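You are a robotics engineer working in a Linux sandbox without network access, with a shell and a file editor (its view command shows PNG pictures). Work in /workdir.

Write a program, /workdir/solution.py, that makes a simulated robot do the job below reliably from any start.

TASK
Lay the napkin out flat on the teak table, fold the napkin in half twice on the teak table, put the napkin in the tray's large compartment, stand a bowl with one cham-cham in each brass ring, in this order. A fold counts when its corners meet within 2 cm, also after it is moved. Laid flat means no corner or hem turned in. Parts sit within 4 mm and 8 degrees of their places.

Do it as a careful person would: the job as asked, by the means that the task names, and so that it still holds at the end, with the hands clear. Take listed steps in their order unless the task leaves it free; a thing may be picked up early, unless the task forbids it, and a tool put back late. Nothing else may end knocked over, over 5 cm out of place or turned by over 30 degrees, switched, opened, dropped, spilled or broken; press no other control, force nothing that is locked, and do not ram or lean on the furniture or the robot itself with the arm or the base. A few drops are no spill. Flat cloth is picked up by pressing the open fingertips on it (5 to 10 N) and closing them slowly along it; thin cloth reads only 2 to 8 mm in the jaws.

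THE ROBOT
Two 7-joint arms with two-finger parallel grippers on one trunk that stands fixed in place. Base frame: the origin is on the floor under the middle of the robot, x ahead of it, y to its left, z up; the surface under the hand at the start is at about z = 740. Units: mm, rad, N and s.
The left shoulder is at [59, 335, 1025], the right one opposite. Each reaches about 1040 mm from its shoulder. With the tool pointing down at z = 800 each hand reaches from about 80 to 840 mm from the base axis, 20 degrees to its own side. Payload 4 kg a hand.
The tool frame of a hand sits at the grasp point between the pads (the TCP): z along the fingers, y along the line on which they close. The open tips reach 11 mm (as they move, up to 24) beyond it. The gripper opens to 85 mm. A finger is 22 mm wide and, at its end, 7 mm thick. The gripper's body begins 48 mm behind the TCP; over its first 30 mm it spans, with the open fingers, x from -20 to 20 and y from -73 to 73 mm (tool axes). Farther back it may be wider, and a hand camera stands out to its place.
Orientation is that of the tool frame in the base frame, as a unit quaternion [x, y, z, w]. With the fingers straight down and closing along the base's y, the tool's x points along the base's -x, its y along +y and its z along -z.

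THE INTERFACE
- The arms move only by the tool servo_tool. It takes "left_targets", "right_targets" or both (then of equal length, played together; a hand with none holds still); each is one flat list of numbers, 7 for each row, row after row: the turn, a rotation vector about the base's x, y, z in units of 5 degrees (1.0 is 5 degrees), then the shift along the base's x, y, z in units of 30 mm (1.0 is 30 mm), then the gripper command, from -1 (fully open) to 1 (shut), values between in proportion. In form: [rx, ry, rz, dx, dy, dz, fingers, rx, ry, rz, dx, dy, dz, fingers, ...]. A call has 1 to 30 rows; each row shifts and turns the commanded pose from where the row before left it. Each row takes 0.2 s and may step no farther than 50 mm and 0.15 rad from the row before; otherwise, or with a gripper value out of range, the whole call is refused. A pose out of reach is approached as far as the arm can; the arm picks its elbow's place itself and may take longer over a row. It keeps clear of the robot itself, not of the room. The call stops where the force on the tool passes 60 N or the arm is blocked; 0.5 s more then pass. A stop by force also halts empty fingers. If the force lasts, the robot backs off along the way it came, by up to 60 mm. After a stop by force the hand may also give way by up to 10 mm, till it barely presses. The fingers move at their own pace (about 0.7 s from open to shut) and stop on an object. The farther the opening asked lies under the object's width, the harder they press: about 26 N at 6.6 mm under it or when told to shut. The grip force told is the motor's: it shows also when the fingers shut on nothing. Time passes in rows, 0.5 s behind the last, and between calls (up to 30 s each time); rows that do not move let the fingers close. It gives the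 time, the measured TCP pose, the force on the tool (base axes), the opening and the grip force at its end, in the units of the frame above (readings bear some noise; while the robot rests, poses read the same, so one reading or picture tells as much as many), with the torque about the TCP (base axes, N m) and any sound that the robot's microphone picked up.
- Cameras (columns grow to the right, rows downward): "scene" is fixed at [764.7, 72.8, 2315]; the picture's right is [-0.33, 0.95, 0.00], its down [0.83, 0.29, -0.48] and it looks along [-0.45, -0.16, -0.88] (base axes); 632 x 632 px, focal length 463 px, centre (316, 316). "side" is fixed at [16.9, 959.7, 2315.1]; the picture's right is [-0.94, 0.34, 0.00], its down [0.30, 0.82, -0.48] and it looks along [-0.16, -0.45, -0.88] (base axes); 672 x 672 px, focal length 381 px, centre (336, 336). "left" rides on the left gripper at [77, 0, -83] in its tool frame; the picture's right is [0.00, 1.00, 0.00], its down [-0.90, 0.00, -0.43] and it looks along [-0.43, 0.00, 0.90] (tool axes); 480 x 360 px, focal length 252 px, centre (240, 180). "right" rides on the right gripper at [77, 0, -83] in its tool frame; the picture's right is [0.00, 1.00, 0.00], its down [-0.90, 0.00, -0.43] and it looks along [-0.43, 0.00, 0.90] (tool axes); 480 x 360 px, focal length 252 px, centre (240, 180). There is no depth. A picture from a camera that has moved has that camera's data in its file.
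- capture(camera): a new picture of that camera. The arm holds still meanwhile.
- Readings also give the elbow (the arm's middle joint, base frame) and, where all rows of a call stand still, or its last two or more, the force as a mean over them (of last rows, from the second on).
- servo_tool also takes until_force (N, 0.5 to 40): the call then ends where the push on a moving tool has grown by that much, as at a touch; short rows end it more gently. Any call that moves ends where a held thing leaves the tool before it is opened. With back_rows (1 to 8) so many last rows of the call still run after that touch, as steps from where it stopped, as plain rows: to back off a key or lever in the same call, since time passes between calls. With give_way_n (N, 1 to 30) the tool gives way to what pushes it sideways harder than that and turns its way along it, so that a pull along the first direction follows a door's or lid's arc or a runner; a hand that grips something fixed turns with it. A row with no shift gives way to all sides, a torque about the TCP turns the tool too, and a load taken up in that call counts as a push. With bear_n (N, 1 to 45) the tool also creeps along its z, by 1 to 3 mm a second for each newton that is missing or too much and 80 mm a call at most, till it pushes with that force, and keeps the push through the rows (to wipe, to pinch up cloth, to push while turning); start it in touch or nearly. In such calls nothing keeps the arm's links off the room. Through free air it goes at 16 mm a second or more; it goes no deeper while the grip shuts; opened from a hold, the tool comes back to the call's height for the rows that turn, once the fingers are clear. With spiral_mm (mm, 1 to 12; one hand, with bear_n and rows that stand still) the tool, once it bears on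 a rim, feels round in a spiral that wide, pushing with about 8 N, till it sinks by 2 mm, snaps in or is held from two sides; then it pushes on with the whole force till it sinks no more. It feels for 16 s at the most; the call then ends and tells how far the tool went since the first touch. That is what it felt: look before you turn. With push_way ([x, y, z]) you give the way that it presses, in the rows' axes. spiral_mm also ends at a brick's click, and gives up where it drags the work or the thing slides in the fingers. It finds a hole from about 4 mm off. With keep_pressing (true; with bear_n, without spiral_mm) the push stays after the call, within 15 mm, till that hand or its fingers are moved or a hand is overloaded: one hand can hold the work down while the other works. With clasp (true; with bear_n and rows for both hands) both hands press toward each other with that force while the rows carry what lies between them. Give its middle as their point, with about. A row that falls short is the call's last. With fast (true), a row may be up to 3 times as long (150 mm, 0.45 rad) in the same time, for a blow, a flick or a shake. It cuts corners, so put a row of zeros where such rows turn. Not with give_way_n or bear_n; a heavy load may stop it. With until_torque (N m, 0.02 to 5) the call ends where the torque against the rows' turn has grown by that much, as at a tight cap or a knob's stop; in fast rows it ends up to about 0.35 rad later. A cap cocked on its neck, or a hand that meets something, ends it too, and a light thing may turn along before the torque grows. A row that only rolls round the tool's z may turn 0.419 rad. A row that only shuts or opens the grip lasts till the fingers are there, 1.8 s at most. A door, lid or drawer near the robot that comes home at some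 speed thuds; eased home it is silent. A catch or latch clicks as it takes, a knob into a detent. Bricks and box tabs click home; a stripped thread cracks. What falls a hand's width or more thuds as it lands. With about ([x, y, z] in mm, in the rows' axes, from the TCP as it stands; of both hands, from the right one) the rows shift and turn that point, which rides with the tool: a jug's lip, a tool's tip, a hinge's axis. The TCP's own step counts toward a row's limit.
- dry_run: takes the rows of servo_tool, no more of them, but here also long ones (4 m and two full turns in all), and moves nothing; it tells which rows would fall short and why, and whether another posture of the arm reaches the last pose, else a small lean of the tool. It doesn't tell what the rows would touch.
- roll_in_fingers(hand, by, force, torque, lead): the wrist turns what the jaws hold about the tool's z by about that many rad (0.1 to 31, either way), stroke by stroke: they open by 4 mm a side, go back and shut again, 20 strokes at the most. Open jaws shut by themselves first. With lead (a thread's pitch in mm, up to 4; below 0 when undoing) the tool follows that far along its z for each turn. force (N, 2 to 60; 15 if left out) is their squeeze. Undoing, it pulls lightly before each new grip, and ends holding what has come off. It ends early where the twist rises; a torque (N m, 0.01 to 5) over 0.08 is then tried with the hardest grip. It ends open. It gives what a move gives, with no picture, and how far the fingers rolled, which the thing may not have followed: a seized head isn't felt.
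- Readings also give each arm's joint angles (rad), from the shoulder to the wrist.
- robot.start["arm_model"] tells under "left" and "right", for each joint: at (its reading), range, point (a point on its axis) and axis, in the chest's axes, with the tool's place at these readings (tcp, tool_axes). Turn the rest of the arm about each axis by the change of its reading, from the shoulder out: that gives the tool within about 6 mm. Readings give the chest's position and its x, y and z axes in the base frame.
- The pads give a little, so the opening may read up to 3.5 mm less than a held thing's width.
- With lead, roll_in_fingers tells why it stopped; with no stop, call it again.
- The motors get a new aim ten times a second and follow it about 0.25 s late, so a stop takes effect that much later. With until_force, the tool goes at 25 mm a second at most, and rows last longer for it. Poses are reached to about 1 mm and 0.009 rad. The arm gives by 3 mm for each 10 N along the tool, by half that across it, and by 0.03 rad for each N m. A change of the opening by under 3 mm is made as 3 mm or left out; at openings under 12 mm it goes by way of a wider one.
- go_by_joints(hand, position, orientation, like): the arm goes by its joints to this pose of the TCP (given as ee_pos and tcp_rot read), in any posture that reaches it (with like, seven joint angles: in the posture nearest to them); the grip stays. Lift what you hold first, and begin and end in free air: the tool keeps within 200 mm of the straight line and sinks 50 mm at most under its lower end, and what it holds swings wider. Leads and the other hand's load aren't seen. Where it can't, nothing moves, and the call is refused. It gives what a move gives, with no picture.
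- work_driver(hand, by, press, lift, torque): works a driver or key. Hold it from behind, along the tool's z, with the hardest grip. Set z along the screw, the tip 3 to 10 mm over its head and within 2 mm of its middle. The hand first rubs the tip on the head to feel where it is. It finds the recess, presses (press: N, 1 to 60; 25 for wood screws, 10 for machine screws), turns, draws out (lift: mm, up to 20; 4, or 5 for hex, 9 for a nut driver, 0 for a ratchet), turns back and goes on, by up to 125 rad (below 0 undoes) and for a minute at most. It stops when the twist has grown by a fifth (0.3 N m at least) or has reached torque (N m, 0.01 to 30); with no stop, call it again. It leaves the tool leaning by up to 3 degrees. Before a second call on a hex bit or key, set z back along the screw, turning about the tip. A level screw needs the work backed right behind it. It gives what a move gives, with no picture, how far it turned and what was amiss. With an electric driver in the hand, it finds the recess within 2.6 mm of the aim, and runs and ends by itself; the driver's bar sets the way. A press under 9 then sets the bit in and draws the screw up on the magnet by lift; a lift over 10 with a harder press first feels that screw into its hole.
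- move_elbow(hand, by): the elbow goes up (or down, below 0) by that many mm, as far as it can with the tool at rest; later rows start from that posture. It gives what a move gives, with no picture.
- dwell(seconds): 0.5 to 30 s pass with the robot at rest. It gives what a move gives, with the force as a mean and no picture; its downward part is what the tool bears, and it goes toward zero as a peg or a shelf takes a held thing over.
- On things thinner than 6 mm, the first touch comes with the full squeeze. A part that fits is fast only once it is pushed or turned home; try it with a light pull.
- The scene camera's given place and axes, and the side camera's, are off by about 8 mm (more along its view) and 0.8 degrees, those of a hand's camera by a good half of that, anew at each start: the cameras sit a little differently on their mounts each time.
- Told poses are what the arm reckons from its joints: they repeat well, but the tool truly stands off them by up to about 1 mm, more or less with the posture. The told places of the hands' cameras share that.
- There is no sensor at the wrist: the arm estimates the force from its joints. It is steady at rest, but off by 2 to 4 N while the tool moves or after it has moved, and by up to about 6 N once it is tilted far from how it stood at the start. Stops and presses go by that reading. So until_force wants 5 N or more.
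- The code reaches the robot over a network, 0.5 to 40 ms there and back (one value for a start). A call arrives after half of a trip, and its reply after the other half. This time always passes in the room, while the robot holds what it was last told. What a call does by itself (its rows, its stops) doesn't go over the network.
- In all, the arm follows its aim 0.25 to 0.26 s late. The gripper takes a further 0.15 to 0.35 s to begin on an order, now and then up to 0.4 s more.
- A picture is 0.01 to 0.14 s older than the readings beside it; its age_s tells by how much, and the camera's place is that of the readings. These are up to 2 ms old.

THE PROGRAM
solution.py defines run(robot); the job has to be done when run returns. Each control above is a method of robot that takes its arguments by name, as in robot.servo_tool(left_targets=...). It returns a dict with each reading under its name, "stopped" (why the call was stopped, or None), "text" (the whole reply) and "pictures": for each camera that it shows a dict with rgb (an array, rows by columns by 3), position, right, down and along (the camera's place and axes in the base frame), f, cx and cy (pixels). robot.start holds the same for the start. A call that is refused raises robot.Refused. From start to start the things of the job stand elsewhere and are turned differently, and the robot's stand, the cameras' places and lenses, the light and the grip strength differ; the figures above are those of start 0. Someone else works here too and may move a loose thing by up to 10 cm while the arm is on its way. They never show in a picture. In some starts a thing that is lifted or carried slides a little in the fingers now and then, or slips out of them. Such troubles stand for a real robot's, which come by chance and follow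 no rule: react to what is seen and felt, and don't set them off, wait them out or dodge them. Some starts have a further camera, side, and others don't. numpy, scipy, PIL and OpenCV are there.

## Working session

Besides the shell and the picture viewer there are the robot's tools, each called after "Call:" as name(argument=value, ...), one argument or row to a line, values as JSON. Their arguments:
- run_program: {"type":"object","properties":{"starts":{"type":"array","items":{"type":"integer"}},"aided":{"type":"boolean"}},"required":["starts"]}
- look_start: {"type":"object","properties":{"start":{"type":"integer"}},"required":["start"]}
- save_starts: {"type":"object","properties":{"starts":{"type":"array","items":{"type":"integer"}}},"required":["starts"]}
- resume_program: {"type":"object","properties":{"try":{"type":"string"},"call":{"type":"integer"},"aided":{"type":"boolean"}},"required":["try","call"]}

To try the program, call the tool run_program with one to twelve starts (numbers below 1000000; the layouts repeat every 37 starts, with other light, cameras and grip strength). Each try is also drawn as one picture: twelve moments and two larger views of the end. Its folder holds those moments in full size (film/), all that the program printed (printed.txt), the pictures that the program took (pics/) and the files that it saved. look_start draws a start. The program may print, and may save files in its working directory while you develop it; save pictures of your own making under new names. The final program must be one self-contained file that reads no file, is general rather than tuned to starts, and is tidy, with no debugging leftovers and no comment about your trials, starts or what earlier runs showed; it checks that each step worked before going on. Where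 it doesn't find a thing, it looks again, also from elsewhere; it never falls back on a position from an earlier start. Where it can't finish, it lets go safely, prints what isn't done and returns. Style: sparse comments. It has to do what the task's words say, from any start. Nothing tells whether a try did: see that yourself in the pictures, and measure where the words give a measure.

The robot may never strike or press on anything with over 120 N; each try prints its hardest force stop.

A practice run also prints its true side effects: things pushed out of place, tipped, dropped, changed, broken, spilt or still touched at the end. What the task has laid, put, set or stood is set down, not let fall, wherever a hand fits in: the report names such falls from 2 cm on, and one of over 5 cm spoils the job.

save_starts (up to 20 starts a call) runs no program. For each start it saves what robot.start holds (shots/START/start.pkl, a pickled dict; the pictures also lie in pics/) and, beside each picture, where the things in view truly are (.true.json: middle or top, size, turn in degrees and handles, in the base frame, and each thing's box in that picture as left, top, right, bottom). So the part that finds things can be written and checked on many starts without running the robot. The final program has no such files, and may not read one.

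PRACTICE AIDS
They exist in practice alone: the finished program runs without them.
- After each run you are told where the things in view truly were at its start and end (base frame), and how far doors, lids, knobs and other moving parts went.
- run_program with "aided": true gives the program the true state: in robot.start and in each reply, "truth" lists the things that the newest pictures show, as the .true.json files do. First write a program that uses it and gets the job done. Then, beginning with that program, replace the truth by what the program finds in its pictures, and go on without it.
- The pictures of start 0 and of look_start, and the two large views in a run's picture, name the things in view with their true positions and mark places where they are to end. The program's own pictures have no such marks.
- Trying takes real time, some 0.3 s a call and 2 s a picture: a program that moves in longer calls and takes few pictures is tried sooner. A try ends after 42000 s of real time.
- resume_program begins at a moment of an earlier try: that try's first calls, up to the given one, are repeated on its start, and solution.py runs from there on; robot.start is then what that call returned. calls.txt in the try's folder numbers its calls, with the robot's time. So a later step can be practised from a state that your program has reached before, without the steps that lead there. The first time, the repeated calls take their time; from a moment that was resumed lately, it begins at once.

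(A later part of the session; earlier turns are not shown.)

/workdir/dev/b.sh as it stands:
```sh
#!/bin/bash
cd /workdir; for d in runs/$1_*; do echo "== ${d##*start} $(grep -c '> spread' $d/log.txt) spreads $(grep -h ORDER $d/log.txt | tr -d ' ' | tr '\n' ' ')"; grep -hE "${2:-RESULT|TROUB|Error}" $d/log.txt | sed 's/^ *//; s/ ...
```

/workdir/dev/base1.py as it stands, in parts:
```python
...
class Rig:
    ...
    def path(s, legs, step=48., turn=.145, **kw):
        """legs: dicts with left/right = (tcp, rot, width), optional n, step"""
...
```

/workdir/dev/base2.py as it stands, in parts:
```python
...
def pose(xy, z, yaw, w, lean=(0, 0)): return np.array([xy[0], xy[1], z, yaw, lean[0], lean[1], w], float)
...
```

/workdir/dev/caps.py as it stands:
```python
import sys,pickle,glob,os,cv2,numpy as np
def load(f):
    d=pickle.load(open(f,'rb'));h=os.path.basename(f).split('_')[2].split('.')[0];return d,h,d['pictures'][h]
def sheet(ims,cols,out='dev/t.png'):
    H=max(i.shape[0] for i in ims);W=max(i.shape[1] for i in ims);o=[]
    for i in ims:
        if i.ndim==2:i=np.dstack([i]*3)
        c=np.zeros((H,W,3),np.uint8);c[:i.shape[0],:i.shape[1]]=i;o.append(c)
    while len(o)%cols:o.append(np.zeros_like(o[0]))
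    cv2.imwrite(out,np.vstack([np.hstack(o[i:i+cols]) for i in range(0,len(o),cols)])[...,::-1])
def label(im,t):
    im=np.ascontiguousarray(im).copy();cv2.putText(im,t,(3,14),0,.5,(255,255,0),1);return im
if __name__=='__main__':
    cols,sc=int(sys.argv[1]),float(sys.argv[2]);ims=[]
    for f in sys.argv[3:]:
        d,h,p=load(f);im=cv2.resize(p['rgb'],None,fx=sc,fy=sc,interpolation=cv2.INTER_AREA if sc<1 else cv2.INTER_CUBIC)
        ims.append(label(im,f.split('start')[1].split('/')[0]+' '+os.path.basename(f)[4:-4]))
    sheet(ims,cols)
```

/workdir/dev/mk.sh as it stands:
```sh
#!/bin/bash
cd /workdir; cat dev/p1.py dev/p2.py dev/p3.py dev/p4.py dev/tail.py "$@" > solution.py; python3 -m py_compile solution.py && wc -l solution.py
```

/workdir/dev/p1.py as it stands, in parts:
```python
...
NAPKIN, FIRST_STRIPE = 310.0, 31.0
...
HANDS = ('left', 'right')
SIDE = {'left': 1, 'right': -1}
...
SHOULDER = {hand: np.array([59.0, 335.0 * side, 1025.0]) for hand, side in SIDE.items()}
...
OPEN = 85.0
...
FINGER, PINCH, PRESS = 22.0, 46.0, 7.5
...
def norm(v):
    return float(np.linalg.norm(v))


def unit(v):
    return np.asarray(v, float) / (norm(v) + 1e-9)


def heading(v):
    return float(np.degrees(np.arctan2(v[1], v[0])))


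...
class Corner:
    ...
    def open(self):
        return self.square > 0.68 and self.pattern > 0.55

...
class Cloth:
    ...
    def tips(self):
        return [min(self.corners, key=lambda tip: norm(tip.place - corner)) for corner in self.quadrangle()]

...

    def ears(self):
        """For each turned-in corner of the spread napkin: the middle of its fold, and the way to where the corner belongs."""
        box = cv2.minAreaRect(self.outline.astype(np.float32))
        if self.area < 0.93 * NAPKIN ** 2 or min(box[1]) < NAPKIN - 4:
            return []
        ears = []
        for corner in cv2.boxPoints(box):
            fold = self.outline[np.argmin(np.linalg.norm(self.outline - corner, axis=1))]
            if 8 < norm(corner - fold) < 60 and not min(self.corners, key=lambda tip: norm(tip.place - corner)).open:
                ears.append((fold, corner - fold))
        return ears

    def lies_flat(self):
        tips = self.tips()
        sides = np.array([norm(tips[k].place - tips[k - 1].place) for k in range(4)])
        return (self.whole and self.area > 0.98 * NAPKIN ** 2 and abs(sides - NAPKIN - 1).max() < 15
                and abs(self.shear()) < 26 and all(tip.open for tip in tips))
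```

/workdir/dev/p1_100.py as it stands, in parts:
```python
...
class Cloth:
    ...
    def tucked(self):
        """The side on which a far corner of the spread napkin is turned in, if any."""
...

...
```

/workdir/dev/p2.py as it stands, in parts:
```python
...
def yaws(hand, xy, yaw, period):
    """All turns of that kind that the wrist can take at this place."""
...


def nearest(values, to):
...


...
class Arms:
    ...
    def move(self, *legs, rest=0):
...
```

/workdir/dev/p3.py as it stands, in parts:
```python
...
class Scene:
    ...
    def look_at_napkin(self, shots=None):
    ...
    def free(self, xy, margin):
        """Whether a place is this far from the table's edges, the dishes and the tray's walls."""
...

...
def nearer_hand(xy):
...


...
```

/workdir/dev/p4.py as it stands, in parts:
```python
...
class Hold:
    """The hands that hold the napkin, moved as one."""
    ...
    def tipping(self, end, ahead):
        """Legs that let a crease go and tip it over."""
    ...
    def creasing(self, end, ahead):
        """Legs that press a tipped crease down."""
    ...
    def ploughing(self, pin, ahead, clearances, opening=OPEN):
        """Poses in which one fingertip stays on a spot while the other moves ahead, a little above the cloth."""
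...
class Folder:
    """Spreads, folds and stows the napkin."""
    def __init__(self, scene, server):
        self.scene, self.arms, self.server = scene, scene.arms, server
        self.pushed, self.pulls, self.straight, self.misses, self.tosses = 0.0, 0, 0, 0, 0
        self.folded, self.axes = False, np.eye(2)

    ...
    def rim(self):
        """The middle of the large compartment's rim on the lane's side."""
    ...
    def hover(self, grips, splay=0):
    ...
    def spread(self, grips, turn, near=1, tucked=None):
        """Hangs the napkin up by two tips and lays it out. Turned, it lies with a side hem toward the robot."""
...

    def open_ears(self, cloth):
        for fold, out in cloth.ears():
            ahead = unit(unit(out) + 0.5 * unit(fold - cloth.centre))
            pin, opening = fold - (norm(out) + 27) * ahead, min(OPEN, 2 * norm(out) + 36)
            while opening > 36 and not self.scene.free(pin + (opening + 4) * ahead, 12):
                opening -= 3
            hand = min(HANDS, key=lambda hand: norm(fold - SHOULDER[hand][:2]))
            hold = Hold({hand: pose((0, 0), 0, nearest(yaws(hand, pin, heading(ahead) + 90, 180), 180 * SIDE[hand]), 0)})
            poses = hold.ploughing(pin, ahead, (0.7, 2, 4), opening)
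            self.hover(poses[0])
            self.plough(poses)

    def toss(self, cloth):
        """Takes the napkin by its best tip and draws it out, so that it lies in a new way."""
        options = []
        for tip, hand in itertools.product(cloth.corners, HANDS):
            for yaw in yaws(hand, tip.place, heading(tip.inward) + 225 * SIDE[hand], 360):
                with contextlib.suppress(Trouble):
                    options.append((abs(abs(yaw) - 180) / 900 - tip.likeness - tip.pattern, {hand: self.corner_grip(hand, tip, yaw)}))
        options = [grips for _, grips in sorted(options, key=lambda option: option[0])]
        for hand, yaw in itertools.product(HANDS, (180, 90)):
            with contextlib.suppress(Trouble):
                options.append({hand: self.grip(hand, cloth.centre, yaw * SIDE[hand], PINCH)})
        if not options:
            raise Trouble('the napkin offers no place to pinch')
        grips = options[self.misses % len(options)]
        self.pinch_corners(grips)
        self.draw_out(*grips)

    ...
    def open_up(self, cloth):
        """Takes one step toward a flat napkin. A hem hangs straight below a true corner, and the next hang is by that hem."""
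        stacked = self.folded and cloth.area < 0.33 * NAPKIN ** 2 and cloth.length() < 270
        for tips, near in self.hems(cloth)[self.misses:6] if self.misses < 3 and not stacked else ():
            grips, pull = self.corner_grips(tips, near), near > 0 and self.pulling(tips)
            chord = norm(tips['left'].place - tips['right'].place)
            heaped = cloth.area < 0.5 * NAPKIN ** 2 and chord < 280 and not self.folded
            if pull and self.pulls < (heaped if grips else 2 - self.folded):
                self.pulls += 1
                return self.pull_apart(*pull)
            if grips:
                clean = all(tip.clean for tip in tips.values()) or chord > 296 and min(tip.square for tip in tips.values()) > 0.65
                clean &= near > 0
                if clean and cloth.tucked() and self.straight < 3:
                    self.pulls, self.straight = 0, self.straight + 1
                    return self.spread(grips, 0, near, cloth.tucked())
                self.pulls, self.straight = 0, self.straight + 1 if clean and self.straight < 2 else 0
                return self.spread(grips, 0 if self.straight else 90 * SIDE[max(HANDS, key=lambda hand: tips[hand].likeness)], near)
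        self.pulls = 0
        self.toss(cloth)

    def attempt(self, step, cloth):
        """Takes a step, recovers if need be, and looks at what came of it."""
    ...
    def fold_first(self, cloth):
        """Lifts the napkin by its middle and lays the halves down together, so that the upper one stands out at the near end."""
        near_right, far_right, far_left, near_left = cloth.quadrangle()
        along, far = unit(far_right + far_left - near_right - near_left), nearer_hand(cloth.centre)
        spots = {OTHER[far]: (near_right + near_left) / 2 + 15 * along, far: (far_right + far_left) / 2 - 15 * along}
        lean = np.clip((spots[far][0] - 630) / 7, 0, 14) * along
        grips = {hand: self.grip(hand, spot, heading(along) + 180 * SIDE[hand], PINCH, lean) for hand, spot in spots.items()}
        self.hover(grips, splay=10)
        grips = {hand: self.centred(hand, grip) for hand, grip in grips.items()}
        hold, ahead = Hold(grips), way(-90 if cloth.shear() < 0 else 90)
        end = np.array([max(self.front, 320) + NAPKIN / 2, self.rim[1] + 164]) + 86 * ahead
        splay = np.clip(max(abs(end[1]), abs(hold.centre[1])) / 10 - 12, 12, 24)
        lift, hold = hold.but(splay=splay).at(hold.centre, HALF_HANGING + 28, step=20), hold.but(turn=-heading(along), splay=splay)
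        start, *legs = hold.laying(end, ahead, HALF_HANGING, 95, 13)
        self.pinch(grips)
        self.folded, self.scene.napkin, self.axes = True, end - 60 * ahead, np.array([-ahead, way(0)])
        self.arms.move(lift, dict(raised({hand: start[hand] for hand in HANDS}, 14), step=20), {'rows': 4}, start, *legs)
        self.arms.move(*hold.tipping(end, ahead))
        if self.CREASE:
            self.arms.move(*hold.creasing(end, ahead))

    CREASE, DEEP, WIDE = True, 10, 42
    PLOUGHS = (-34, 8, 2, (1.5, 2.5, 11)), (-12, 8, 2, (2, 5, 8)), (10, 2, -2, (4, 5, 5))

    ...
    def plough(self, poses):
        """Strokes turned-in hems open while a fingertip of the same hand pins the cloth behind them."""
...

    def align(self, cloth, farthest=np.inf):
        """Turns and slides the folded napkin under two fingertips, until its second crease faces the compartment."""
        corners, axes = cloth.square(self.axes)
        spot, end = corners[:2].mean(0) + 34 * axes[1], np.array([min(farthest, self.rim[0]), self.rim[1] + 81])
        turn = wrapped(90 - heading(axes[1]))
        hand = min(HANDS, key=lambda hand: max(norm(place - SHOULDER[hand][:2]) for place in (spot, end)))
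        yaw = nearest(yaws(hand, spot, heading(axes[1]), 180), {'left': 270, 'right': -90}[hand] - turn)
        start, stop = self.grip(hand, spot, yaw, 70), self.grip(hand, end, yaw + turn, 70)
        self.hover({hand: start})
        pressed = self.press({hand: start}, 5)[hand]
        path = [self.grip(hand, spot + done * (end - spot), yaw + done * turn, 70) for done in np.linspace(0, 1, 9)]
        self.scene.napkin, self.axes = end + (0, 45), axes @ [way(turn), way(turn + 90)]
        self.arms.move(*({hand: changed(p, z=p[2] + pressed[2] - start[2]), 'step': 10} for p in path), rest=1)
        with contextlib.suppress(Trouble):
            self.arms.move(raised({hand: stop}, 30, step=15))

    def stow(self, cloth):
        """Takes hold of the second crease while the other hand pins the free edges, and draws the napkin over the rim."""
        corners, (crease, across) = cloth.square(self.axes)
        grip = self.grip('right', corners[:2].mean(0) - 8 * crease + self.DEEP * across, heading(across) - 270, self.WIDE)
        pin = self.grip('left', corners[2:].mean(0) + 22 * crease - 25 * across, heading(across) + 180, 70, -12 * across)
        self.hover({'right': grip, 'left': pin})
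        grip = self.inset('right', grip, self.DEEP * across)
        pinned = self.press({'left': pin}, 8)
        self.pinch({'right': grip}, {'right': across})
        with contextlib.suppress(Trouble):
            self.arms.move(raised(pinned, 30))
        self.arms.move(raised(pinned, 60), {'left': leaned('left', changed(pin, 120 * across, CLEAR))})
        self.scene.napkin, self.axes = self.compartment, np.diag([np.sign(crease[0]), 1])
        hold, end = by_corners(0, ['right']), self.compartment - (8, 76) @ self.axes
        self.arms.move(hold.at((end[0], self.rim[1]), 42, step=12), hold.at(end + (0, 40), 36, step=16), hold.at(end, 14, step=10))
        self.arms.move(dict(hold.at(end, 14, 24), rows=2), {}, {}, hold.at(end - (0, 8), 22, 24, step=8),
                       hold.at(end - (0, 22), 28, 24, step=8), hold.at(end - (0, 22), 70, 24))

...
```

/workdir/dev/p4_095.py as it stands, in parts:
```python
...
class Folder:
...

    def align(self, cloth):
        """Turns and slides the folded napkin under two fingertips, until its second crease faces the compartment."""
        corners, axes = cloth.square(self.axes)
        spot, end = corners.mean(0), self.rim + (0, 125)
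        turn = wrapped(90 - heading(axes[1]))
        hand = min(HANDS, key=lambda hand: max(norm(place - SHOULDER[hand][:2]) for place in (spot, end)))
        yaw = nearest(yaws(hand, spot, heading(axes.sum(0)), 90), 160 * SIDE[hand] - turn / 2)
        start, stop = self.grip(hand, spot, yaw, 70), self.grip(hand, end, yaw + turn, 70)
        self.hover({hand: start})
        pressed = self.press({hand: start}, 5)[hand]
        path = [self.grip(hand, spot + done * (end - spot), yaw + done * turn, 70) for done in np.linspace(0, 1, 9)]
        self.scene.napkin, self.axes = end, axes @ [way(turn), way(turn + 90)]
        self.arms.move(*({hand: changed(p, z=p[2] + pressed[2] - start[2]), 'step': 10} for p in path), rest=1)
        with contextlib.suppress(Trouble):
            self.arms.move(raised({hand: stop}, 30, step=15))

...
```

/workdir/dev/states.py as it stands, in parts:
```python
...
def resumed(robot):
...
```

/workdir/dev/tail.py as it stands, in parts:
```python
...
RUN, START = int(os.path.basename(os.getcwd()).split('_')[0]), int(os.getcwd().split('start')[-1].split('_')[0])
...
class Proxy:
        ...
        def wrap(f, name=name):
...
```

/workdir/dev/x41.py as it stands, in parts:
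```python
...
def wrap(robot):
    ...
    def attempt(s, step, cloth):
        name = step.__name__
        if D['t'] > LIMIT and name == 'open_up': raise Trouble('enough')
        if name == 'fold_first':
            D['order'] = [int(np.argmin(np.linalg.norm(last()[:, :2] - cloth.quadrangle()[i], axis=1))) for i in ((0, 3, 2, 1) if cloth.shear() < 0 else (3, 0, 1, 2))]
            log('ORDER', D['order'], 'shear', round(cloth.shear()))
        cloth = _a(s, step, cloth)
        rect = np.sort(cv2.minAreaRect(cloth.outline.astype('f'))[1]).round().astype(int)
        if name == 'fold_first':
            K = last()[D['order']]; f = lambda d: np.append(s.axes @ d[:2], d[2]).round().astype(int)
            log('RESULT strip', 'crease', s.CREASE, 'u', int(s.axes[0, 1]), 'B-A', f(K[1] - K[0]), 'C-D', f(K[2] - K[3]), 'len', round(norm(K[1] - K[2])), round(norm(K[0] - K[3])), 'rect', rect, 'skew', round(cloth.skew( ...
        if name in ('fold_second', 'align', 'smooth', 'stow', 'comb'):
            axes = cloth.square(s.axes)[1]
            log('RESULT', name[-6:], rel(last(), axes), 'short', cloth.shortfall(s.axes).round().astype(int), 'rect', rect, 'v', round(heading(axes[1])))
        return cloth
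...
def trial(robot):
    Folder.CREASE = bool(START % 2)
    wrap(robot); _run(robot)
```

```bash
cd /workdir; cat runs/101_start797/log.txt | cut -c1-200; cat > dev/c.py <<'E'
import sys,pickle,cv2,numpy as np
sys.path.insert(0,'/workdir/dev')
from caps import sheet,label
# c.py cols size half files...
cols,size,h=map(int,sys.argv[1:4]);ims=[]
for f in sys.argv[4:]:
    d=pickle.load(open(f,'rb'))
    im=d['rgb'].astype('f');im=np.ascontiguousarray((255*np.clip(im/np.percentile(im,99),0,1)**.9).astype('u1'))
    lo,hi=d['outline'].min(0),d['outline'].max(0);c=(lo+hi)/2-d['origin'];k=size/(2*h)
    im=cv2.warpAffine(im,np.array([[k,0,size/2-k*c[1]],[0,k,size/2-k*c[0]]]),(size,size),flags=cv2.INTER_CUBIC)
    px=lambda p:tuple(int(round(v)) for v in ((np.array(p[:2])-d['origin']-c)*k+size/2)[::-1])
    if d['truth']:
        for i,p in enumerate(d['truth'][0]['own_corners']): cv2.circle(im,px(p),3,[(255,0,0),(0,200,0),(0,0,255),(255,0,255)][i],-1)
    ims.append(label(im,f.split('start')[1][:3]+' '+f[-6:-4]+' '+d['after'][:14]))
sheet(ims,cols)
E
python3 dev/c.py 4 360 190 runs/101_start797/cloth_*.pkl runs/102_start780/cloth_*.pkl
```

```text
> look_at_napkin
 #1 servo 145.5 l [458.2  30.3 984.7] F[-0.4  0.8  0.2] w85.1/0.1 r [ 459.6 -281.8  985.1] F[-0.4  0.   0.9] w85.1/0.0  
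 #2 cap_000_left_look_at_napkin.pkl
 #3 cap_001_right_look_at_napkin.pkl
= cloth [ 458.  -125.8] area 1.043 True flat False rect [320.3 322.6] quad [[300, -281], [615, -287], [619, 27], [303, 38]] [([299, -282], 0.96, 0.87), ([613, -289], 0.98, 0.82), ([617, 5], 0.44, 0.26
= TRUE [[611, -287, 741], [599, 8, 741], [302, 37, 741], [297, -277, 741]] 1.0 746.0 meet [295, 298, 314, 314, 448, 415]
EARS [(array([610.7,  12.2]), array([11.6, 19.1]))]
> spread {'left': array([314.2,   7.1, 741.4, 179.5,   0. ,   0. ,  46. ]), 'right': array([ 313.3, -250.6,  741.4, -180. ,    0. ,    0. ,   46. ])} 0 -1
 #4 servo 149.2 l [314.1   6.6 862.4] F[0.9 0.6 0.7] w46.4/0.1 r [ 313.  -251.1  861.9] F[-1.  -0.3  2. ] w46.4/0.1  
 > pinch {'left': array([314.2,   7.1, 741.4, 179.5,   0. ,   0. ,  46. ]), 'right': array([ 313.3, -250.6,  741.4, -180. ,    0. ,    0. ,   46. ])} {'left': array([-0., -1.]), 'right': array([-0.,  
  #5 servo 150.5 l [314.1   7.5 789. ] F[ 1.  -0.3  0.6] w46.4/0.0 r [ 313.6 -250.   788.9] F[-0.7  0.3  1.6] w46.4/0.1  
  #6 servo 152.1 l [314.7   6.6 762.9] F[-0.1  0.4  7.1] w46.4/0.6 r [ 313.8 -250.5  762.3] F[0.4 0.4 8.5] w46.9/0.5  
  #7 servo 155.3 l [314.7 -17.3 765.3] F[1.1 0.9 6.1] w2.0/42.9 r [ 312.9 -226.6  765.2] F[-0.5  1.   3.6] w2.0/42.9  
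  #8 servo 156.2 l [314.6 -16.3 770.9] F[ 0.8  0.9 -0.2] w2.0/42.6 r [ 312.8 -227.8  770.8] F[-0.8  1.   1.3] w2.0/42.6  
  #9 servo 157.2 l [314.2 -16.1 788.1] F[ 1.1 -0.4 -0.4] w2.0/43.0 r [ 313.5 -228.   787.8] F[0.3 0.  1.2] w2.0/42.9  
 #10 servo 159.9 l [ 455.6  -31.5 1095. ] F[-0.5 -0.2 -1. ] w2.0/42.4 r [ 455.1 -217.2 1094.8] F[ 0.2 -0.8  1.7] w2.0/42.9  
 #11 servo 160.7 l [ 456.   -27.4 1095.7] F[-0.2 -1.   0.2] w2.0/43.0 r [ 455.3 -221.1 1095.3] F[-0.3 -0.5  1.6] w2.0/42.7  
 #12 servo 161.4 l [ 455.3  -24.  1094.8] F[-1.3 -1.2 -0.6] w2.0/43.1 r [ 454.9 -225.7 1095.3] F[-0.7 -0.2  1.5] w2.0/42.6  
 #13 servo 162.1 l [ 455.   -19.2 1095. ] F[ 0.1 -2.3  1.1] w2.0/42.9 r [ 455.1 -228.8 1095. ] F[-1.9 -0.2  1.9] w2.0/42.9  
 #14 servo 162.9 l [ 455.4  -16.  1095.4] F[ 1.  -1.4 -0.3] w2.0/43.1 r [ 455.1 -233.1 1095. ] F[-1.3  0.1  1. ] w2.0/42.7  
 #15 servo 163.6 l [ 455.3  -11.9 1094.8] F[ 0.3 -2.2 -0.7] w2.0/42.7 r [ 455.2 -236.8 1095. ] F[-1.5  2.2  1.4] w2.0/42.4  
 #16 servo 164.3 l [ 454.5  -10.7 1095.2] F[ 0.9 -5.   0. ] w2.0/42.6 r [ 454.6 -237.8 1095.2] F[-1.   6.2  1.4] w2.0/43.1  
 #17 servo 170.9 l [429.  -11.7 925.9] F[ 0.4 -2.7  0.8] w2.0/43.1 r [ 429.2 -236.8  925.9] F[0.7 2.7 2.2] w2.0/42.7  
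 #18 servo 177.5 l [596.7  13.5 763.6] F[-2.8 -2.8  4.6] w42.5/1.7 r [ 596.7 -263.   763.8] F[-2.8  1.9  5.5] w42.5/0.9  
 #19 servo 178.8 l [597.1  15.2 823.5] F[ 1.1 -0.6  0.1] w42.0/0.1 r [ 596.8 -263.6  823.5] F[ 0.4  1.  -0.2] w42.0/0.1  
> look_at_napkin
 #20 servo 180.3 l [596.9  14.1 860.9] F[0.  0.4 0.4] w42.0/0.0 r [ 596.5 -263.8  862.6] F[ 0.3 -0.6  1.1] w42.0/0.1  
 #21 servo 183.4 l [454.8  32.2 983.3] F[0.9 1.1 1.3] w85.1/0.1 r [ 455.1 -280.9  985.1] F[0.  0.4 1.1] w85.1/0.1  
 #22 cap_002_left_look_at_napkin.pkl
 #23 cap_003_right_look_at_napkin.pkl
= cloth [ 492.6 -138.6] area 0.890 True flat False rect [279.8 318.7] quad [[359, -303], [627, -289], [630, 21], [354, 16]] [([362, -301], 0.96, 0.85), ([619, -288], 0.7, 0.19), ([628, 19], 0.88, 0.02
= TRUE [[360, -298, 742], [377, 1, 751], [581, 15, 742], [570, -277, 742]] 0.83 759.0 meet [300, 205, 292, 211, 383, 339]
EARS [] False
real 118
```

View /workdir/dev/t.png

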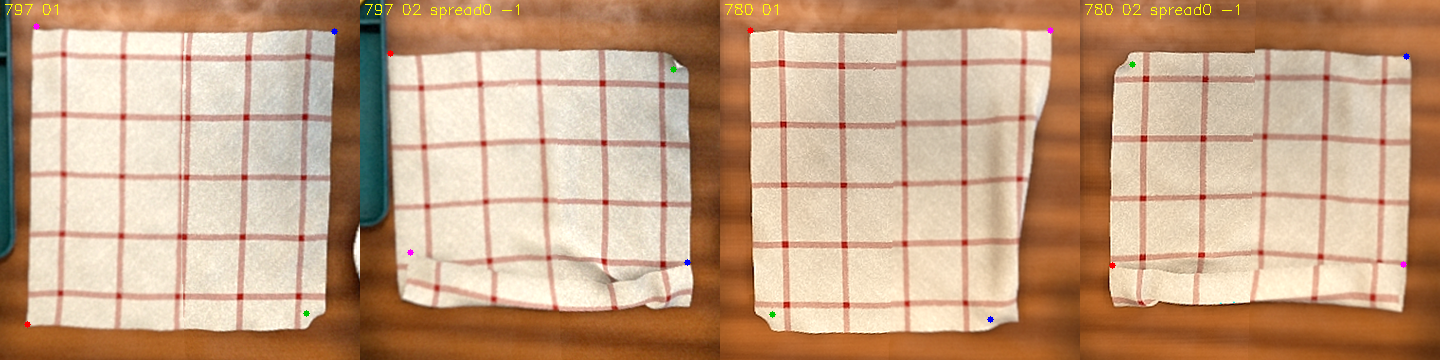

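```bash
cd /workdir; python3 - <<'E'
p=open('dev/p1.py').read()
a=p.index('    def ears(self):'); b=p.index('    def lies_flat(self):')
p=p[:a]+'''    def ears(self):
        """For each turned-in corner of the spread napkin: the middle of its fold, and the way to where the corner belongs."""
        ears = []
        for corner in cv2.boxPoints(cv2.minAreaRect(self.outline.astype(np.float32))):
            fold = self.outline[np.argmin(np.linalg.norm(self.outline - corner, axis=1))]
            if 8 < norm(corner - fold) < 60 and not min(self.corners, key=lambda tip: norm(tip.place - corner)).open:
                ears.append((fold, corner - fold))
        return ears

'''+p[b:]
open('dev/p1.py','w').write(p)
p=open('dev/p4.py').read()
a=p.index('    def open_ears(self, cloth):'); b=p.index('    def toss(self, cloth):')
p=p[:a]+'''    def open_ear(self, fold, ahead, depth):
        pin, opening = fold - (depth + 24) * ahead, min(OPEN, 2 * depth + 32)
        while opening > 36 and not self.scene.free(pin + (opening + 4) * ahead, 12):
            opening -= 3
        hand = min(HANDS, key=lambda hand: norm(fold - SHOULDER[hand][:2]))
        hold = Hold({hand: pose((0, 0), 0, nearest(yaws(hand, pin, heading(ahead) + 90, 180), 180 * SIDE[hand]), 0)})
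        poses = hold.ploughing(pin, ahead, (1.5, 2, 3), opening)
        self.hover(poses[0])
        self.plough(poses)

    def turn_over(self, grips, near):
        """Lays the napkin on its other face, where the corners that were turned under can be stroked open."""
        self.spread(grips, 0, -near)
        for _ in range(2):
            cloth = self.scene.look_at_napkin()
            ears = [(fold, out) for fold, out in cloth.ears() if near * (fold - cloth.centre)[0] < 0]
            if not ears:
                return
            for fold, out in ears:
                self.open_ear(fold, unit(unit(out) + 0.8 * unit(fold - cloth.centre)), norm(out))

'''+p[b:]
old=p[p.index("                if clean and cloth.tucked() and self.straight < 3:"):p.index("                self.pulls, self.straight = 0, self.straight + 1 if clean")]
p=p.replace(old,'''                ears = cloth.ears() if near > 0 and cloth.area > 0.93 * NAPKIN ** 2 else []
                if ears and all(tip.open for tip in tips.values()):
                    self.pulls, self.eared = 0, self.eared + 1
                    if self.eared % 2:
                        return self.spread(grips, 0, near, nearer_hand(ears[0][0] - cloth.centre))
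                    return self.turn_over(grips, near)
''')
p=p.replace("self.pushed, self.pulls, self.straight, self.misses, self.tosses = 0.0, 0, 0, 0, 0","self.pushed, self.pulls, self.straight, self.misses, self.eared = 0.0, 0, 0, 0, 0")
open('dev/p4.py','w').write(p)
for f in ('dev/x41.py','dev/tail.py'):
    t=open(f).read().replace('open_ears','open_ear'); open(f,'w').write(t)
E
cat > dev/x45.py <<'E'
def trial(robot):
    scene, s = resumed(robot)
    wrap(robot)
    cloth = scene.look_at_napkin(); s.eared = 1
    for k in range(3):
        cloth = s.attempt(s.open_up, cloth)
        if cloth.lies_flat(): break
E
dev/mk.sh dev/states.py dev/x41.py dev/x45.py
```

```text
1722 solution.py
```

Call:
resume_program(
  try="095_start797",
  call=73,
  aided=true,
)

```text
start 797: the program ran to its end; ended at 263 s after 68 calls; force stops 0; side effects: none; picture: runs/103_start797/film.png
truly, at the start (base frame, mm): napkin middle [434.0, -92.0, 766.0], its own corners [[528.0, -145.0, 741.0], [476.0, -56.0, 741.0], [436.0, 20.0, 741.0], [331.0, -172.0, 741.0]], 27% lying open; teak table top [483.0, -92.0, 740.0], turned 90.0 degrees; tray's large compartment top [434.0, -400.0, 744.0], turned 90.0 degrees; steel katori bowl middle [350.0, 220.0, 754.0], turned -6.0 degrees; coconut cham-cham middle [542.0, 121.0, 755.0], turned 163.0 degrees; steel katori bowl middle [331.0, 114.0, 754.0], turned -77.0 degrees; coconut cham-cham middle [525.0, 69.0, 755.0], turned 163.0 degrees; sweets plate middle [534.0, 95.0, 748.0], turned 73.0 degrees; teal tray middle [383.0, -400.0, 749.0], turned -90.0 degrees
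truly, at the end (base frame, mm): napkin middle [460.0, -118.0, 741.0], its own corners [[300.0, -275.0, 741.0], [307.0, 38.0, 748.0], [621.0, 33.0, 741.0], [614.0, -275.0, 741.0]], 100% lying open; teak table top [483.0, -92.0, 740.0], turned 90.0 degrees; tray's large compartment top [434.0, -403.0, 744.0], turned 91.0 degrees; steel katori bowl middle [350.0, 220.0, 754.0], turned -6.0 degrees; coconut cham-cham middle [539.0, 149.0, 755.0], turned 165.0 degrees; steel katori bowl middle [331.0, 114.0, 754.0], turned -77.0 degrees; coconut cham-cham middle [525.0, 96.0, 755.0], turned 165.0 degrees; sweets plate middle [532.0, 123.0, 748.0], turned 75.0 degrees; teal tray middle [383.0, -404.0, 749.0], turned -89.0 degrees
```

```bash
cd /workdir; grep -E '> (spread|open_ear|toss|pull)|TRUE|TROUB|Err' runs/103_start797/log.txt | cut -c1-140;  python3 dev/c.py 5 320 190 runs/103_start797/cloth_*.pkl
```

```text
= TRUE [[611, -287, 741], [599, 8, 741], [302, 37, 741], [297, -277, 741]] 1.0 746.0 meet [295, 298, 314, 314, 448, 415]
> spread {'left': array([313.1,   7.4, 741.4, 177.7,   0. ,   0. ,  46. ]), 'right': array([ 313.3, -250.6,  741.4, -180.2,    0. ,    0. , 
= TRUE [[361, -298, 741], [382, 0, 751], [585, 11, 742], [557, -279, 742]] 0.79 767.0 meet [299, 203, 291, 197, 382, 329]
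> open_ear [371.    2.8] [-0.7  0.7] 18.38484527328996
= TRUE [[361, -298, 741], [376, 6, 754], [585, 11, 742], [557, -279, 742]] 0.79 767.0 meet [305, 209, 291, 197, 382, 338]
= TRUE [[361, -298, 741], [376, 6, 754], [585, 11, 742], [557, -279, 742]] 0.79 767.0 meet [305, 209, 291, 197, 382, 338]
> pull_apart {'left': array([378.7,   3. , 741.4, 215.3,   0. ,   0. ,   0. ]), 'right': array([ 386.9, -277.6,  741.4, -224.5,    0. ,    0
= TRUE [[344, -288, 741], [354, 21, 752], [569, 23, 742], [540, -271, 742]] 0.82 769.0 meet [309, 215, 295, 197, 384, 346]
> spread {'left': array([360.9,  -3.5, 741.4, 178.5,   0. ,   0. ,  46. ]), 'right': array([ 358.3, -259.4,  741.4, -177.9,    0. ,    0. , 
= TRUE [[300, -275, 741], [307, 38, 748], [621, 33, 741], [614, -275, 741]] 1.0 748.0 meet [313, 314, 308, 314, 445, 438]
```

View /workdir/dev/t.png

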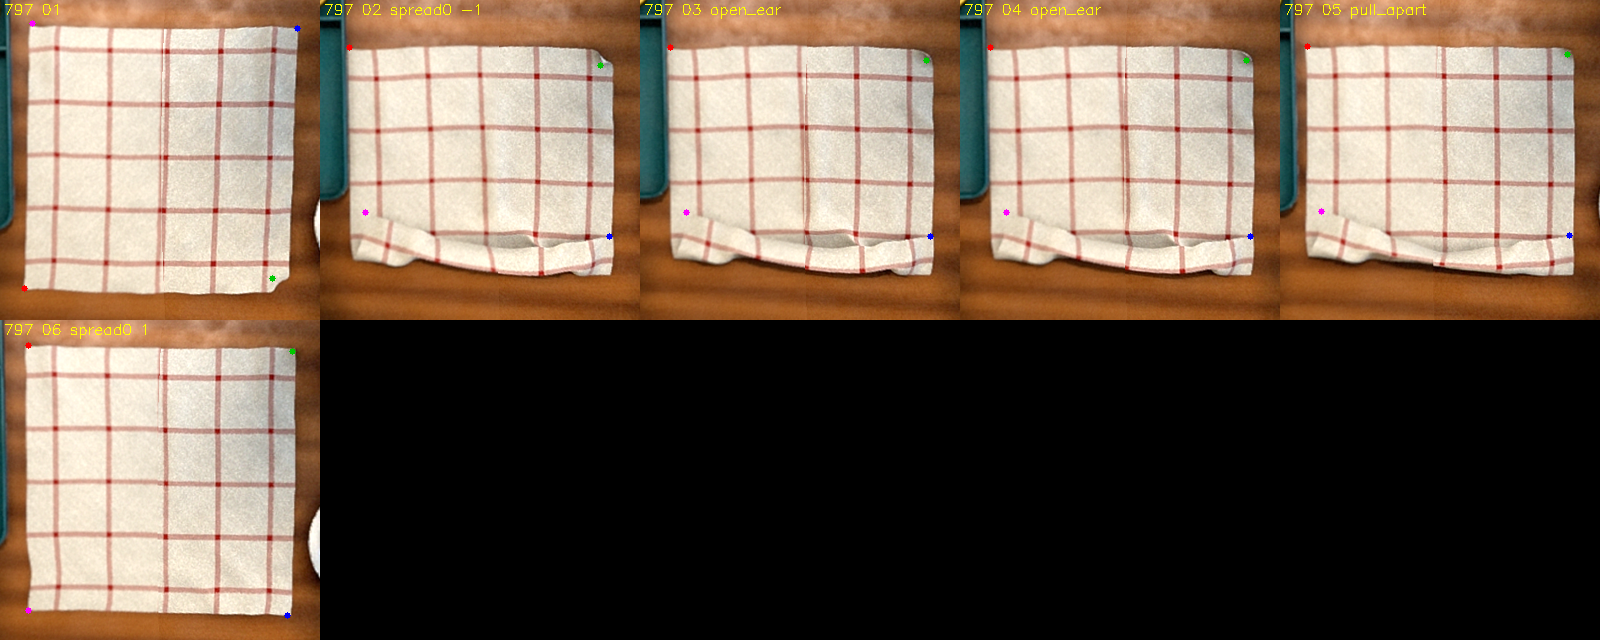

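```bash
cd /workdir; python3 - <<'E'
p=open('dev/p4.py').read()
p=p.replace("        lean = np.clip((spots[far][0] - 630) / 7, 0, 14) * along\n","")
p=p.replace("heading(along) + 180 * SIDE[hand], PINCH, lean) for hand","heading(along) + 180 * SIDE[hand], PINCH) for hand")
open('dev/p4.py','w').write(p)
E
dev/mk.sh dev/x41.py; python3 dev/t29.py 2>&1 | cut -c1-150; dev/b.sh 095 'RESULT' 6
```

```text
1698 solution.py
[483. -92.] -1 f1 l12/12 g143|f2 l12/12 g125|al l0/0 g220|sm l12/12 g208|st l4/0 g126|sm2 l12/12 g217
[483. -92.] 1 f1 l12/12 g143|f2 l12/12 g125|al l0/0 g217|sm l12/12 g208|st l4/0 g126|sm2 l12/12 g217
[483. -42.] -1 f1 l12/12 g143|f2 l12/12 g125|al l0/0 g217|sm l12/12 g206|st l4/0 g126|sm2 l12/12 g215
[483. -42.] 1 f1 l12/12 g143|f2 l12/12 g125|al l0/0 g214|sm l12/12 g206|st l4/0 g126|sm2 l12/12 g215
[483.   8.] -1 f1 l12/12 g143|f2 l12/12 g125|al l0/0 g220|sm l12/12 g202|st l4/0 g126|sm2 l12/12 g211
[483.   8.] 1 f1 l12/12 g143|f2 l12/12 g125|al l0/0 g216|sm l12/12 g203|st l4/0 g126|sm2 l12/12 g211
[483.  58.] -1 f1 l12/12 g143|f2 l12/12 g125|al l0/0 g216|sm l12/12 g201|st l4/0 g126|sm2 l12/12 g209
[483.  58.] 1 f1 l12/12 g143|f2 l12/12 g125|al l0/0 g211|sm l12/12 g201|st l4/0 g126|sm2 l12/12 g209
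[ 533. -242.] -1 f1 l24/24 g126|f2 l16/14 g125|al l0/0 g223|sm l12/12 g210|st l4/0 g126|sm2 l12/12 g218
[ 533. -242.] 1 f1 l21/15 g120|f2 l12/12 g125|al l0/0 g220|sm l12/12 g210|st l4/0 g126|sm2 l12/12 g218
[533. -42.] -1 f1 l12/12 g143|f2 l12/12 g125|al l0/0 g217|sm l12/12 g206|st l4/0 g126|sm2 l12/12 g215
[533. -42.] 1 f1 l12/12 g143|f2 l12/12 g125|al l0/0 g214|sm l12/12 g206|st l4/0 g126|sm2 l12/12 g216
[533.   8.] -1 f1 l12/12 g143|f2 l12/12 g125|al l0/0 g220|sm l12/12 g202|st l4/0 g126|sm2 l12/12 g211
[533.   8.] 1 f1 l12/12 g143|f2 l12/12 g125|al l0/0 g216|sm l12/12 g203|st l4/0 g126|sm2 l12/12 g211
[533.  58.] -1 f1 l12/12 g143|f2 l12/12 g125|al l0/0 g216|sm l12/12 g201|st l4/0 g126|sm2 l12/12 g209
[533.  58.] 1 f1 l12/12 g143|f2 l12/12 g125|al l0/0 g211|sm l12/12 g201|st l4/0 g126|sm2 l12/12 g209
[ 583. -142.] -1 f1 l15/15 g143|f2 l12/12 g125|al l0/0 g218|sm l12/12 g207|st l4/0 g126|sm2 l12/12 g214
[ 583. -142.] 1 f1 l12/12 g134|f2 l12/12 g125|al l0/0 g215|sm l12/12 g207|st l4/0 g126|sm2 l12/12 g215
[583. -92.] -1 f1 l12/12 g143|f2 l12/12 g125|al l0/0 g220|sm l12/12 g208|st l4/0 g126|sm2 l12/12 g217
[583. -92.] 1 f1 l12/12 g143|f2 l12/12 g125|al l0/0 g217|sm l12/12 g209|st l4/0 g126|sm2 l12/12 g218
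[583. -42.] -1 f1 l12/12 g143|f2 l12/12 g125|al l0/0 g217|sm l12/12 g206|st l4/0 g126|sm2 l12/12 g215
[583. -42.] 1 f1 l12/12 g143|f2 l12/12 g125|al l0/0 g214|sm l12/12 g207|st l4/0 g126|sm2 l12/12 g216
[ 633. -142.] -1 f1 l15/15 g143|f2 l12/12 g125|al l0/0 g218|sm l12/12 g207|st l4/0 g126|sm2 l12/12 g214
[ 633. -142.] 1 f1 l12/12 g131|f2 l12/12 g125|al l0/0 g215|sm l12/12 g207|st l4/0 g126|sm2 l12/12 g215
[633. -92.] -1 f1 l12/12 g143|f2 l12/12 g125|al l0/0 g221|sm l12/12 g208|st l4/0 g126|sm2 l12/12 g218
[633. -92.] 1 f1 l12/12 g143|f2 l12/12 g125|al l0/0 g217|sm l12/12 g209|st l4/0 g126|sm2 l12/12 g218
[633. -42.] -1 f1 l13/12 g143|f2 l12/12 g125|al l0/0 g217|sm l12/12 g206|st l4/0 g126|sm2 l12/12 g216
[633. -42.] 1 f1 l12/12 g143|f2 l12/12 g125|al l0/0 g214|sm l12/12 g207|st l4/0 g126|sm2 l12/12 g216
[683. -92.] -1 f1 l16/12 g109|f2 l13/12 g125|al l0/0 g216|sm l12/12 g205|st l4/0 g126|sm2 l12/12 g213
[683. -92.] 1 f1 l13/12 g109|f2 l12/12 g125|al l0/0 g213|sm l12/12 g205|st l4/0 g126|sm2 l12/12 g213
[683.   8.] -1 f1 l21/13 g119|f2 l12/12 g125|al l0/0 g215|sm l12/12 g205|st l4/0 g126|sm2 l12/12 g214
[683.   8.] 1 f1 l18/14 g119|f2 l12/12 g125|al l0/0 g211|sm l12/12 g205 FAR726|st l4/0 g126|sm2 l12/12 g214
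[683. 208.] -1 f1 l14/12 g108|f2 l12/12 g125|al l0/0 g215|sm l12/12 g215|st l5/0 g126|sm2 l12/12 g204
[683. 208.] 1 f1 l16/14 g108|f2 l18/18 g125|al l0/0 g218|sm l12/12 g215|st l4/0 g126|sm2 l12/12 g204
[683. 308.] -1 f1 l26/16 g105|f2 l27/27 g125|al l0/0 g216|sm l12/12 g216|st l14/12 g122 FAR731|sm2 l12/12 g201
[683. 308.] 1 f1 l24/24 g105|f2 l37/37 g125|al l0/0 g218|sm l12/12 g216|st l12/10 g125 FAR728|sm2 l11/11 g203 FAR733
[ 733. -142.] -1 f1 l19/15 g74|f2 l37/37 g125|al l0/0 g219|sm l12/12 g207|st l4/0 g140|sm2 l12/12 g215
[ 733. -142.] 1 f1 l19/13 g74|f2 l27/27 g125|al l0/0 g216|sm l12/12 g207|st l4/0 g158|sm2 l12/12 g215
== 777 6 spreads ORDER[3,2,1,0]shear-1 
strip crease True u 1 B-A [0 1 1] C-D [5 -9 1] len 307 317 rect [157 327] skew 3 C [683. -38. 742.]
second max 16 A [5 7] B [9 5] D [-6 6] z [4 1 2 1] short [10 0] rect [164 165] v 9
align max 15 A [8 3] B [9 4] D [-6 6] z [4 1 2 1] short [3 0] rect [157 171] v 88
stow max 13 A [6 -2] B [7 0] D [-4 5] z [8 5 6 5] short [4 1] rect [155 171] v 91
== 779 5 spreads ORDER[1,0,3,2]shear-3 
strip crease True u 1 B-A [9 4 0] C-D [-4 -6 12] len 306 317 rect [160 326] skew 2 C [631. -137. 754.]
second max 17 A [6 -8] B [12 -6] D [4 2] z [12 13 7 1] short [6 10] rect [161 172] v 14
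align max 16 A [9 -9] B [12 -6] D [4 2] z [11 12 6 1] short [4 13] rect [159 176] v 89
smooth max 16 A [8 -7] B [12 -5] D [3 2] z [12 12 7 1] short [4 4] rect [159 175] v 80
stow max 14 A [6 -2] B [12 -4] D [4 0] z [14 14 10 5] short [0 8] rect [156 179] v 92
== 780 10 spreads 
== 783 1 spreads ORDER[3,2,1,0]shear-13 
strip crease True u 1 B-A [5 -6 1] C-D [1 -9 1] len 312 315 rect [155 325] skew 2 C [670. -141. 742.]
second max 95 A [-36 -77] B [6 6] D [-2 10] z [13 1 1 1] short [0 0] rect [161 162] v 15
align max 94 A [-38 -78] B [6 5] D [-2 9] z [3 1 1 1] short [0 0] rect [157 167] v 88
stow max 93 A [-41 -74] B [6 6] D [-2 9] z [10 1 1 1] short [0 2] rect [157 167] v 87
stow max 97 A [-40 -80] B [8 4] D [0 8] z [15 6 5 5] short [0 0] rect [158 169] v 88
== 788 1 spreads ORDER[3,2,1,0]shear-20 
strip crease False u 1 B-A [11 -7 0] C-D [6 -11 0] len 312 316 rect [157 330] skew 1 C [722. -92. 741.]
second max 91 A [-38 -74] B [9 1] D [-6 9] z [18 15 1 1] short [0 0] rect [163 170] v 7
align max 92 A [-43 -74] B [10 0] D [-5 9] z [8 16 1 1] short [0 2] rect [161 169] v 87
stow max 95 A [-46 -73] B [12 2] D [-5 8] z [9 13 1 1] short [0 2] rect [161 173] v 86
stow max 95 A [-47 -72] B [12 3] D [-5 9] z [10 12 1 1] short [0 2] rect [160 173] v 84
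stow max 95 A [-48 -70] B [12 4] D [-5 9] z [11 11 1 1] short [0 4] rect [160 173] v 84
== 790 2 spreads ORDER[3,2,1,0]shear-12 
strip crease False u 1 B-A [1 -10 1] C-D [8 -13 0] len 313 317 rect [169 328] skew -2 C [727. 304. 741.]
second max 41 A [20 23] B [22 -2] D [-17 15] z [1 1 1 1] short [7 46] rect [172 177] v 9
align max 40 A [21 20] B [20 0] D [-17 15] z [1 1 1 1] short [5 0] rect [168 183] v 89
stow max 42 A [23 25] B [20 -1] D [-17 15] z [2 1 1 1] short [5 0] rect [169 185] v 87
stow max 42 A [24 27] B [21 0] D [-16 15] z [3 1 1 1] short [4 0] rect [169 183] v 87
stow max 42 A [25 27] B [21 0] D [-16 15] z [1 1 1 1] short [5 0] rect [170 184] v 87
== 792 1 spreads ORDER[3,2,1,0]shear-17 
strip crease False u 1 B-A [11 -3 0] C-D [2 -6 1] len 312 316 rect [158 330] skew 3 C [624. -35. 742.]
second max 107 A [-23 -99] B [-3 6] D [-2 6] z [8 7 2 1] short [2 0] rect [162 171] v -3
align max 109 A [-28 -99] B [-3 6] D [-1 6] z [9 7 2 1] short [0 0] rect [165 165] v 87
stow max 116 A [-22 -109] B [-2 5] D [1 4] z [12 10 6 5] short [0 0] rect [166 174] v 91
== 797 8 spreads 
== 798 2 spreads ORDER[3,0,1,2]shear13 
strip crease False u -1 B-A [4 -13 0] C-D [14 -11 -2] len 315 313 rect [164 328] skew 2 C [631. -333. 742.]
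second max 40 A [11 -19] B [3 11] D [-12 13] z [5 1 1 2] short [0 28] rect [167 169] v -6
align max 39 A [10 -20] B [4 11] D [-11 13] z [4 1 1 2] short [0 32] rect [166 168] v 90
smooth max 20 A [6 4] B [3 15] D [-11 11] z [8 1 1 1] short [0 13] rect [161 166] v 91
smooth max 18 A [5 7] B [4 16] D [-11 12] z [7 1 1 1] short [0 11] rect [161 165] v 96
stow max 19 A [6 1] B [2 16] D [-10 9] z [10 5 5 5] short [0 18] rect [166 166] v 91
== 799 5 spreads ORDER[1,0,3,2]shear-6 
strip crease True u 1 B-A [-24 -28 6] C-D [42 -36 0] len 311 317 rect [172 349] skew 3 C [761. -130. 741.]
== 800 1 spreads ORDER[3,2,1,0]shear-9 
strip crease False u 1 B-A [-21 -21 0] C-D [15 -25 0] len 311 316 rect [158 337] skew 0 C [714. 211. 741.]
== 801 3 spreads ORDER[3,0,1,2]shear4 
strip crease True u -1 B-A [15 -1 0] C-D [5 5 1] len 313 307 rect [157 329] skew -1 C [625. -27. 746.]
second max 22 A [-14 13] B [2 12] D [-3 -2] z [13 1 4 1] short [20 2] rect [161 170] v -19
align max 22 A [-13 13] B [1 13] D [-3 -2] z [13 1 4 1] short [15 3] rect [160 164] v 91
stow max 21 A [-17 10] B [-2 9] D [-4 -1] z [13 5 6 5] short [16 3] rect [155 165] v 90
```

```bash
cd /workdir; python3 - <<'E'
p=open('dev/p4.py').read()
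p=p.replace('''        self.arms.move(*hold.tipping(end, ahead))
        if self.CREASE:
            self.arms.move(*hold.creasing(end, ahead))

    CREASE, DEEP, WIDE = True, 10, 42
''','''        self.arms.move(*hold.tipping(end, ahead))
        self.arms.move(*hold.creasing(end, ahead))

''')
p=p.replace("self.DEEP","10").replace("self.WIDE","42")
p=p.replace("def align(self, cloth, farthest=np.inf):","def align(self, cloth):").replace("np.array([min(farthest, self.rim[0]), self.rim[1] + 81])","self.rim + (0, 81)")
open('dev/p4.py','w').write(p)
x=open('dev/x41.py').read()
x=x.replace("'crease', s.CREASE, ","").replace("    Folder.CREASE = bool(START % 2)\n","")
open('dev/x41.py','w').write(x)
E
dev/mk.sh dev/x41.py
```

```text
1695 solution.py
```

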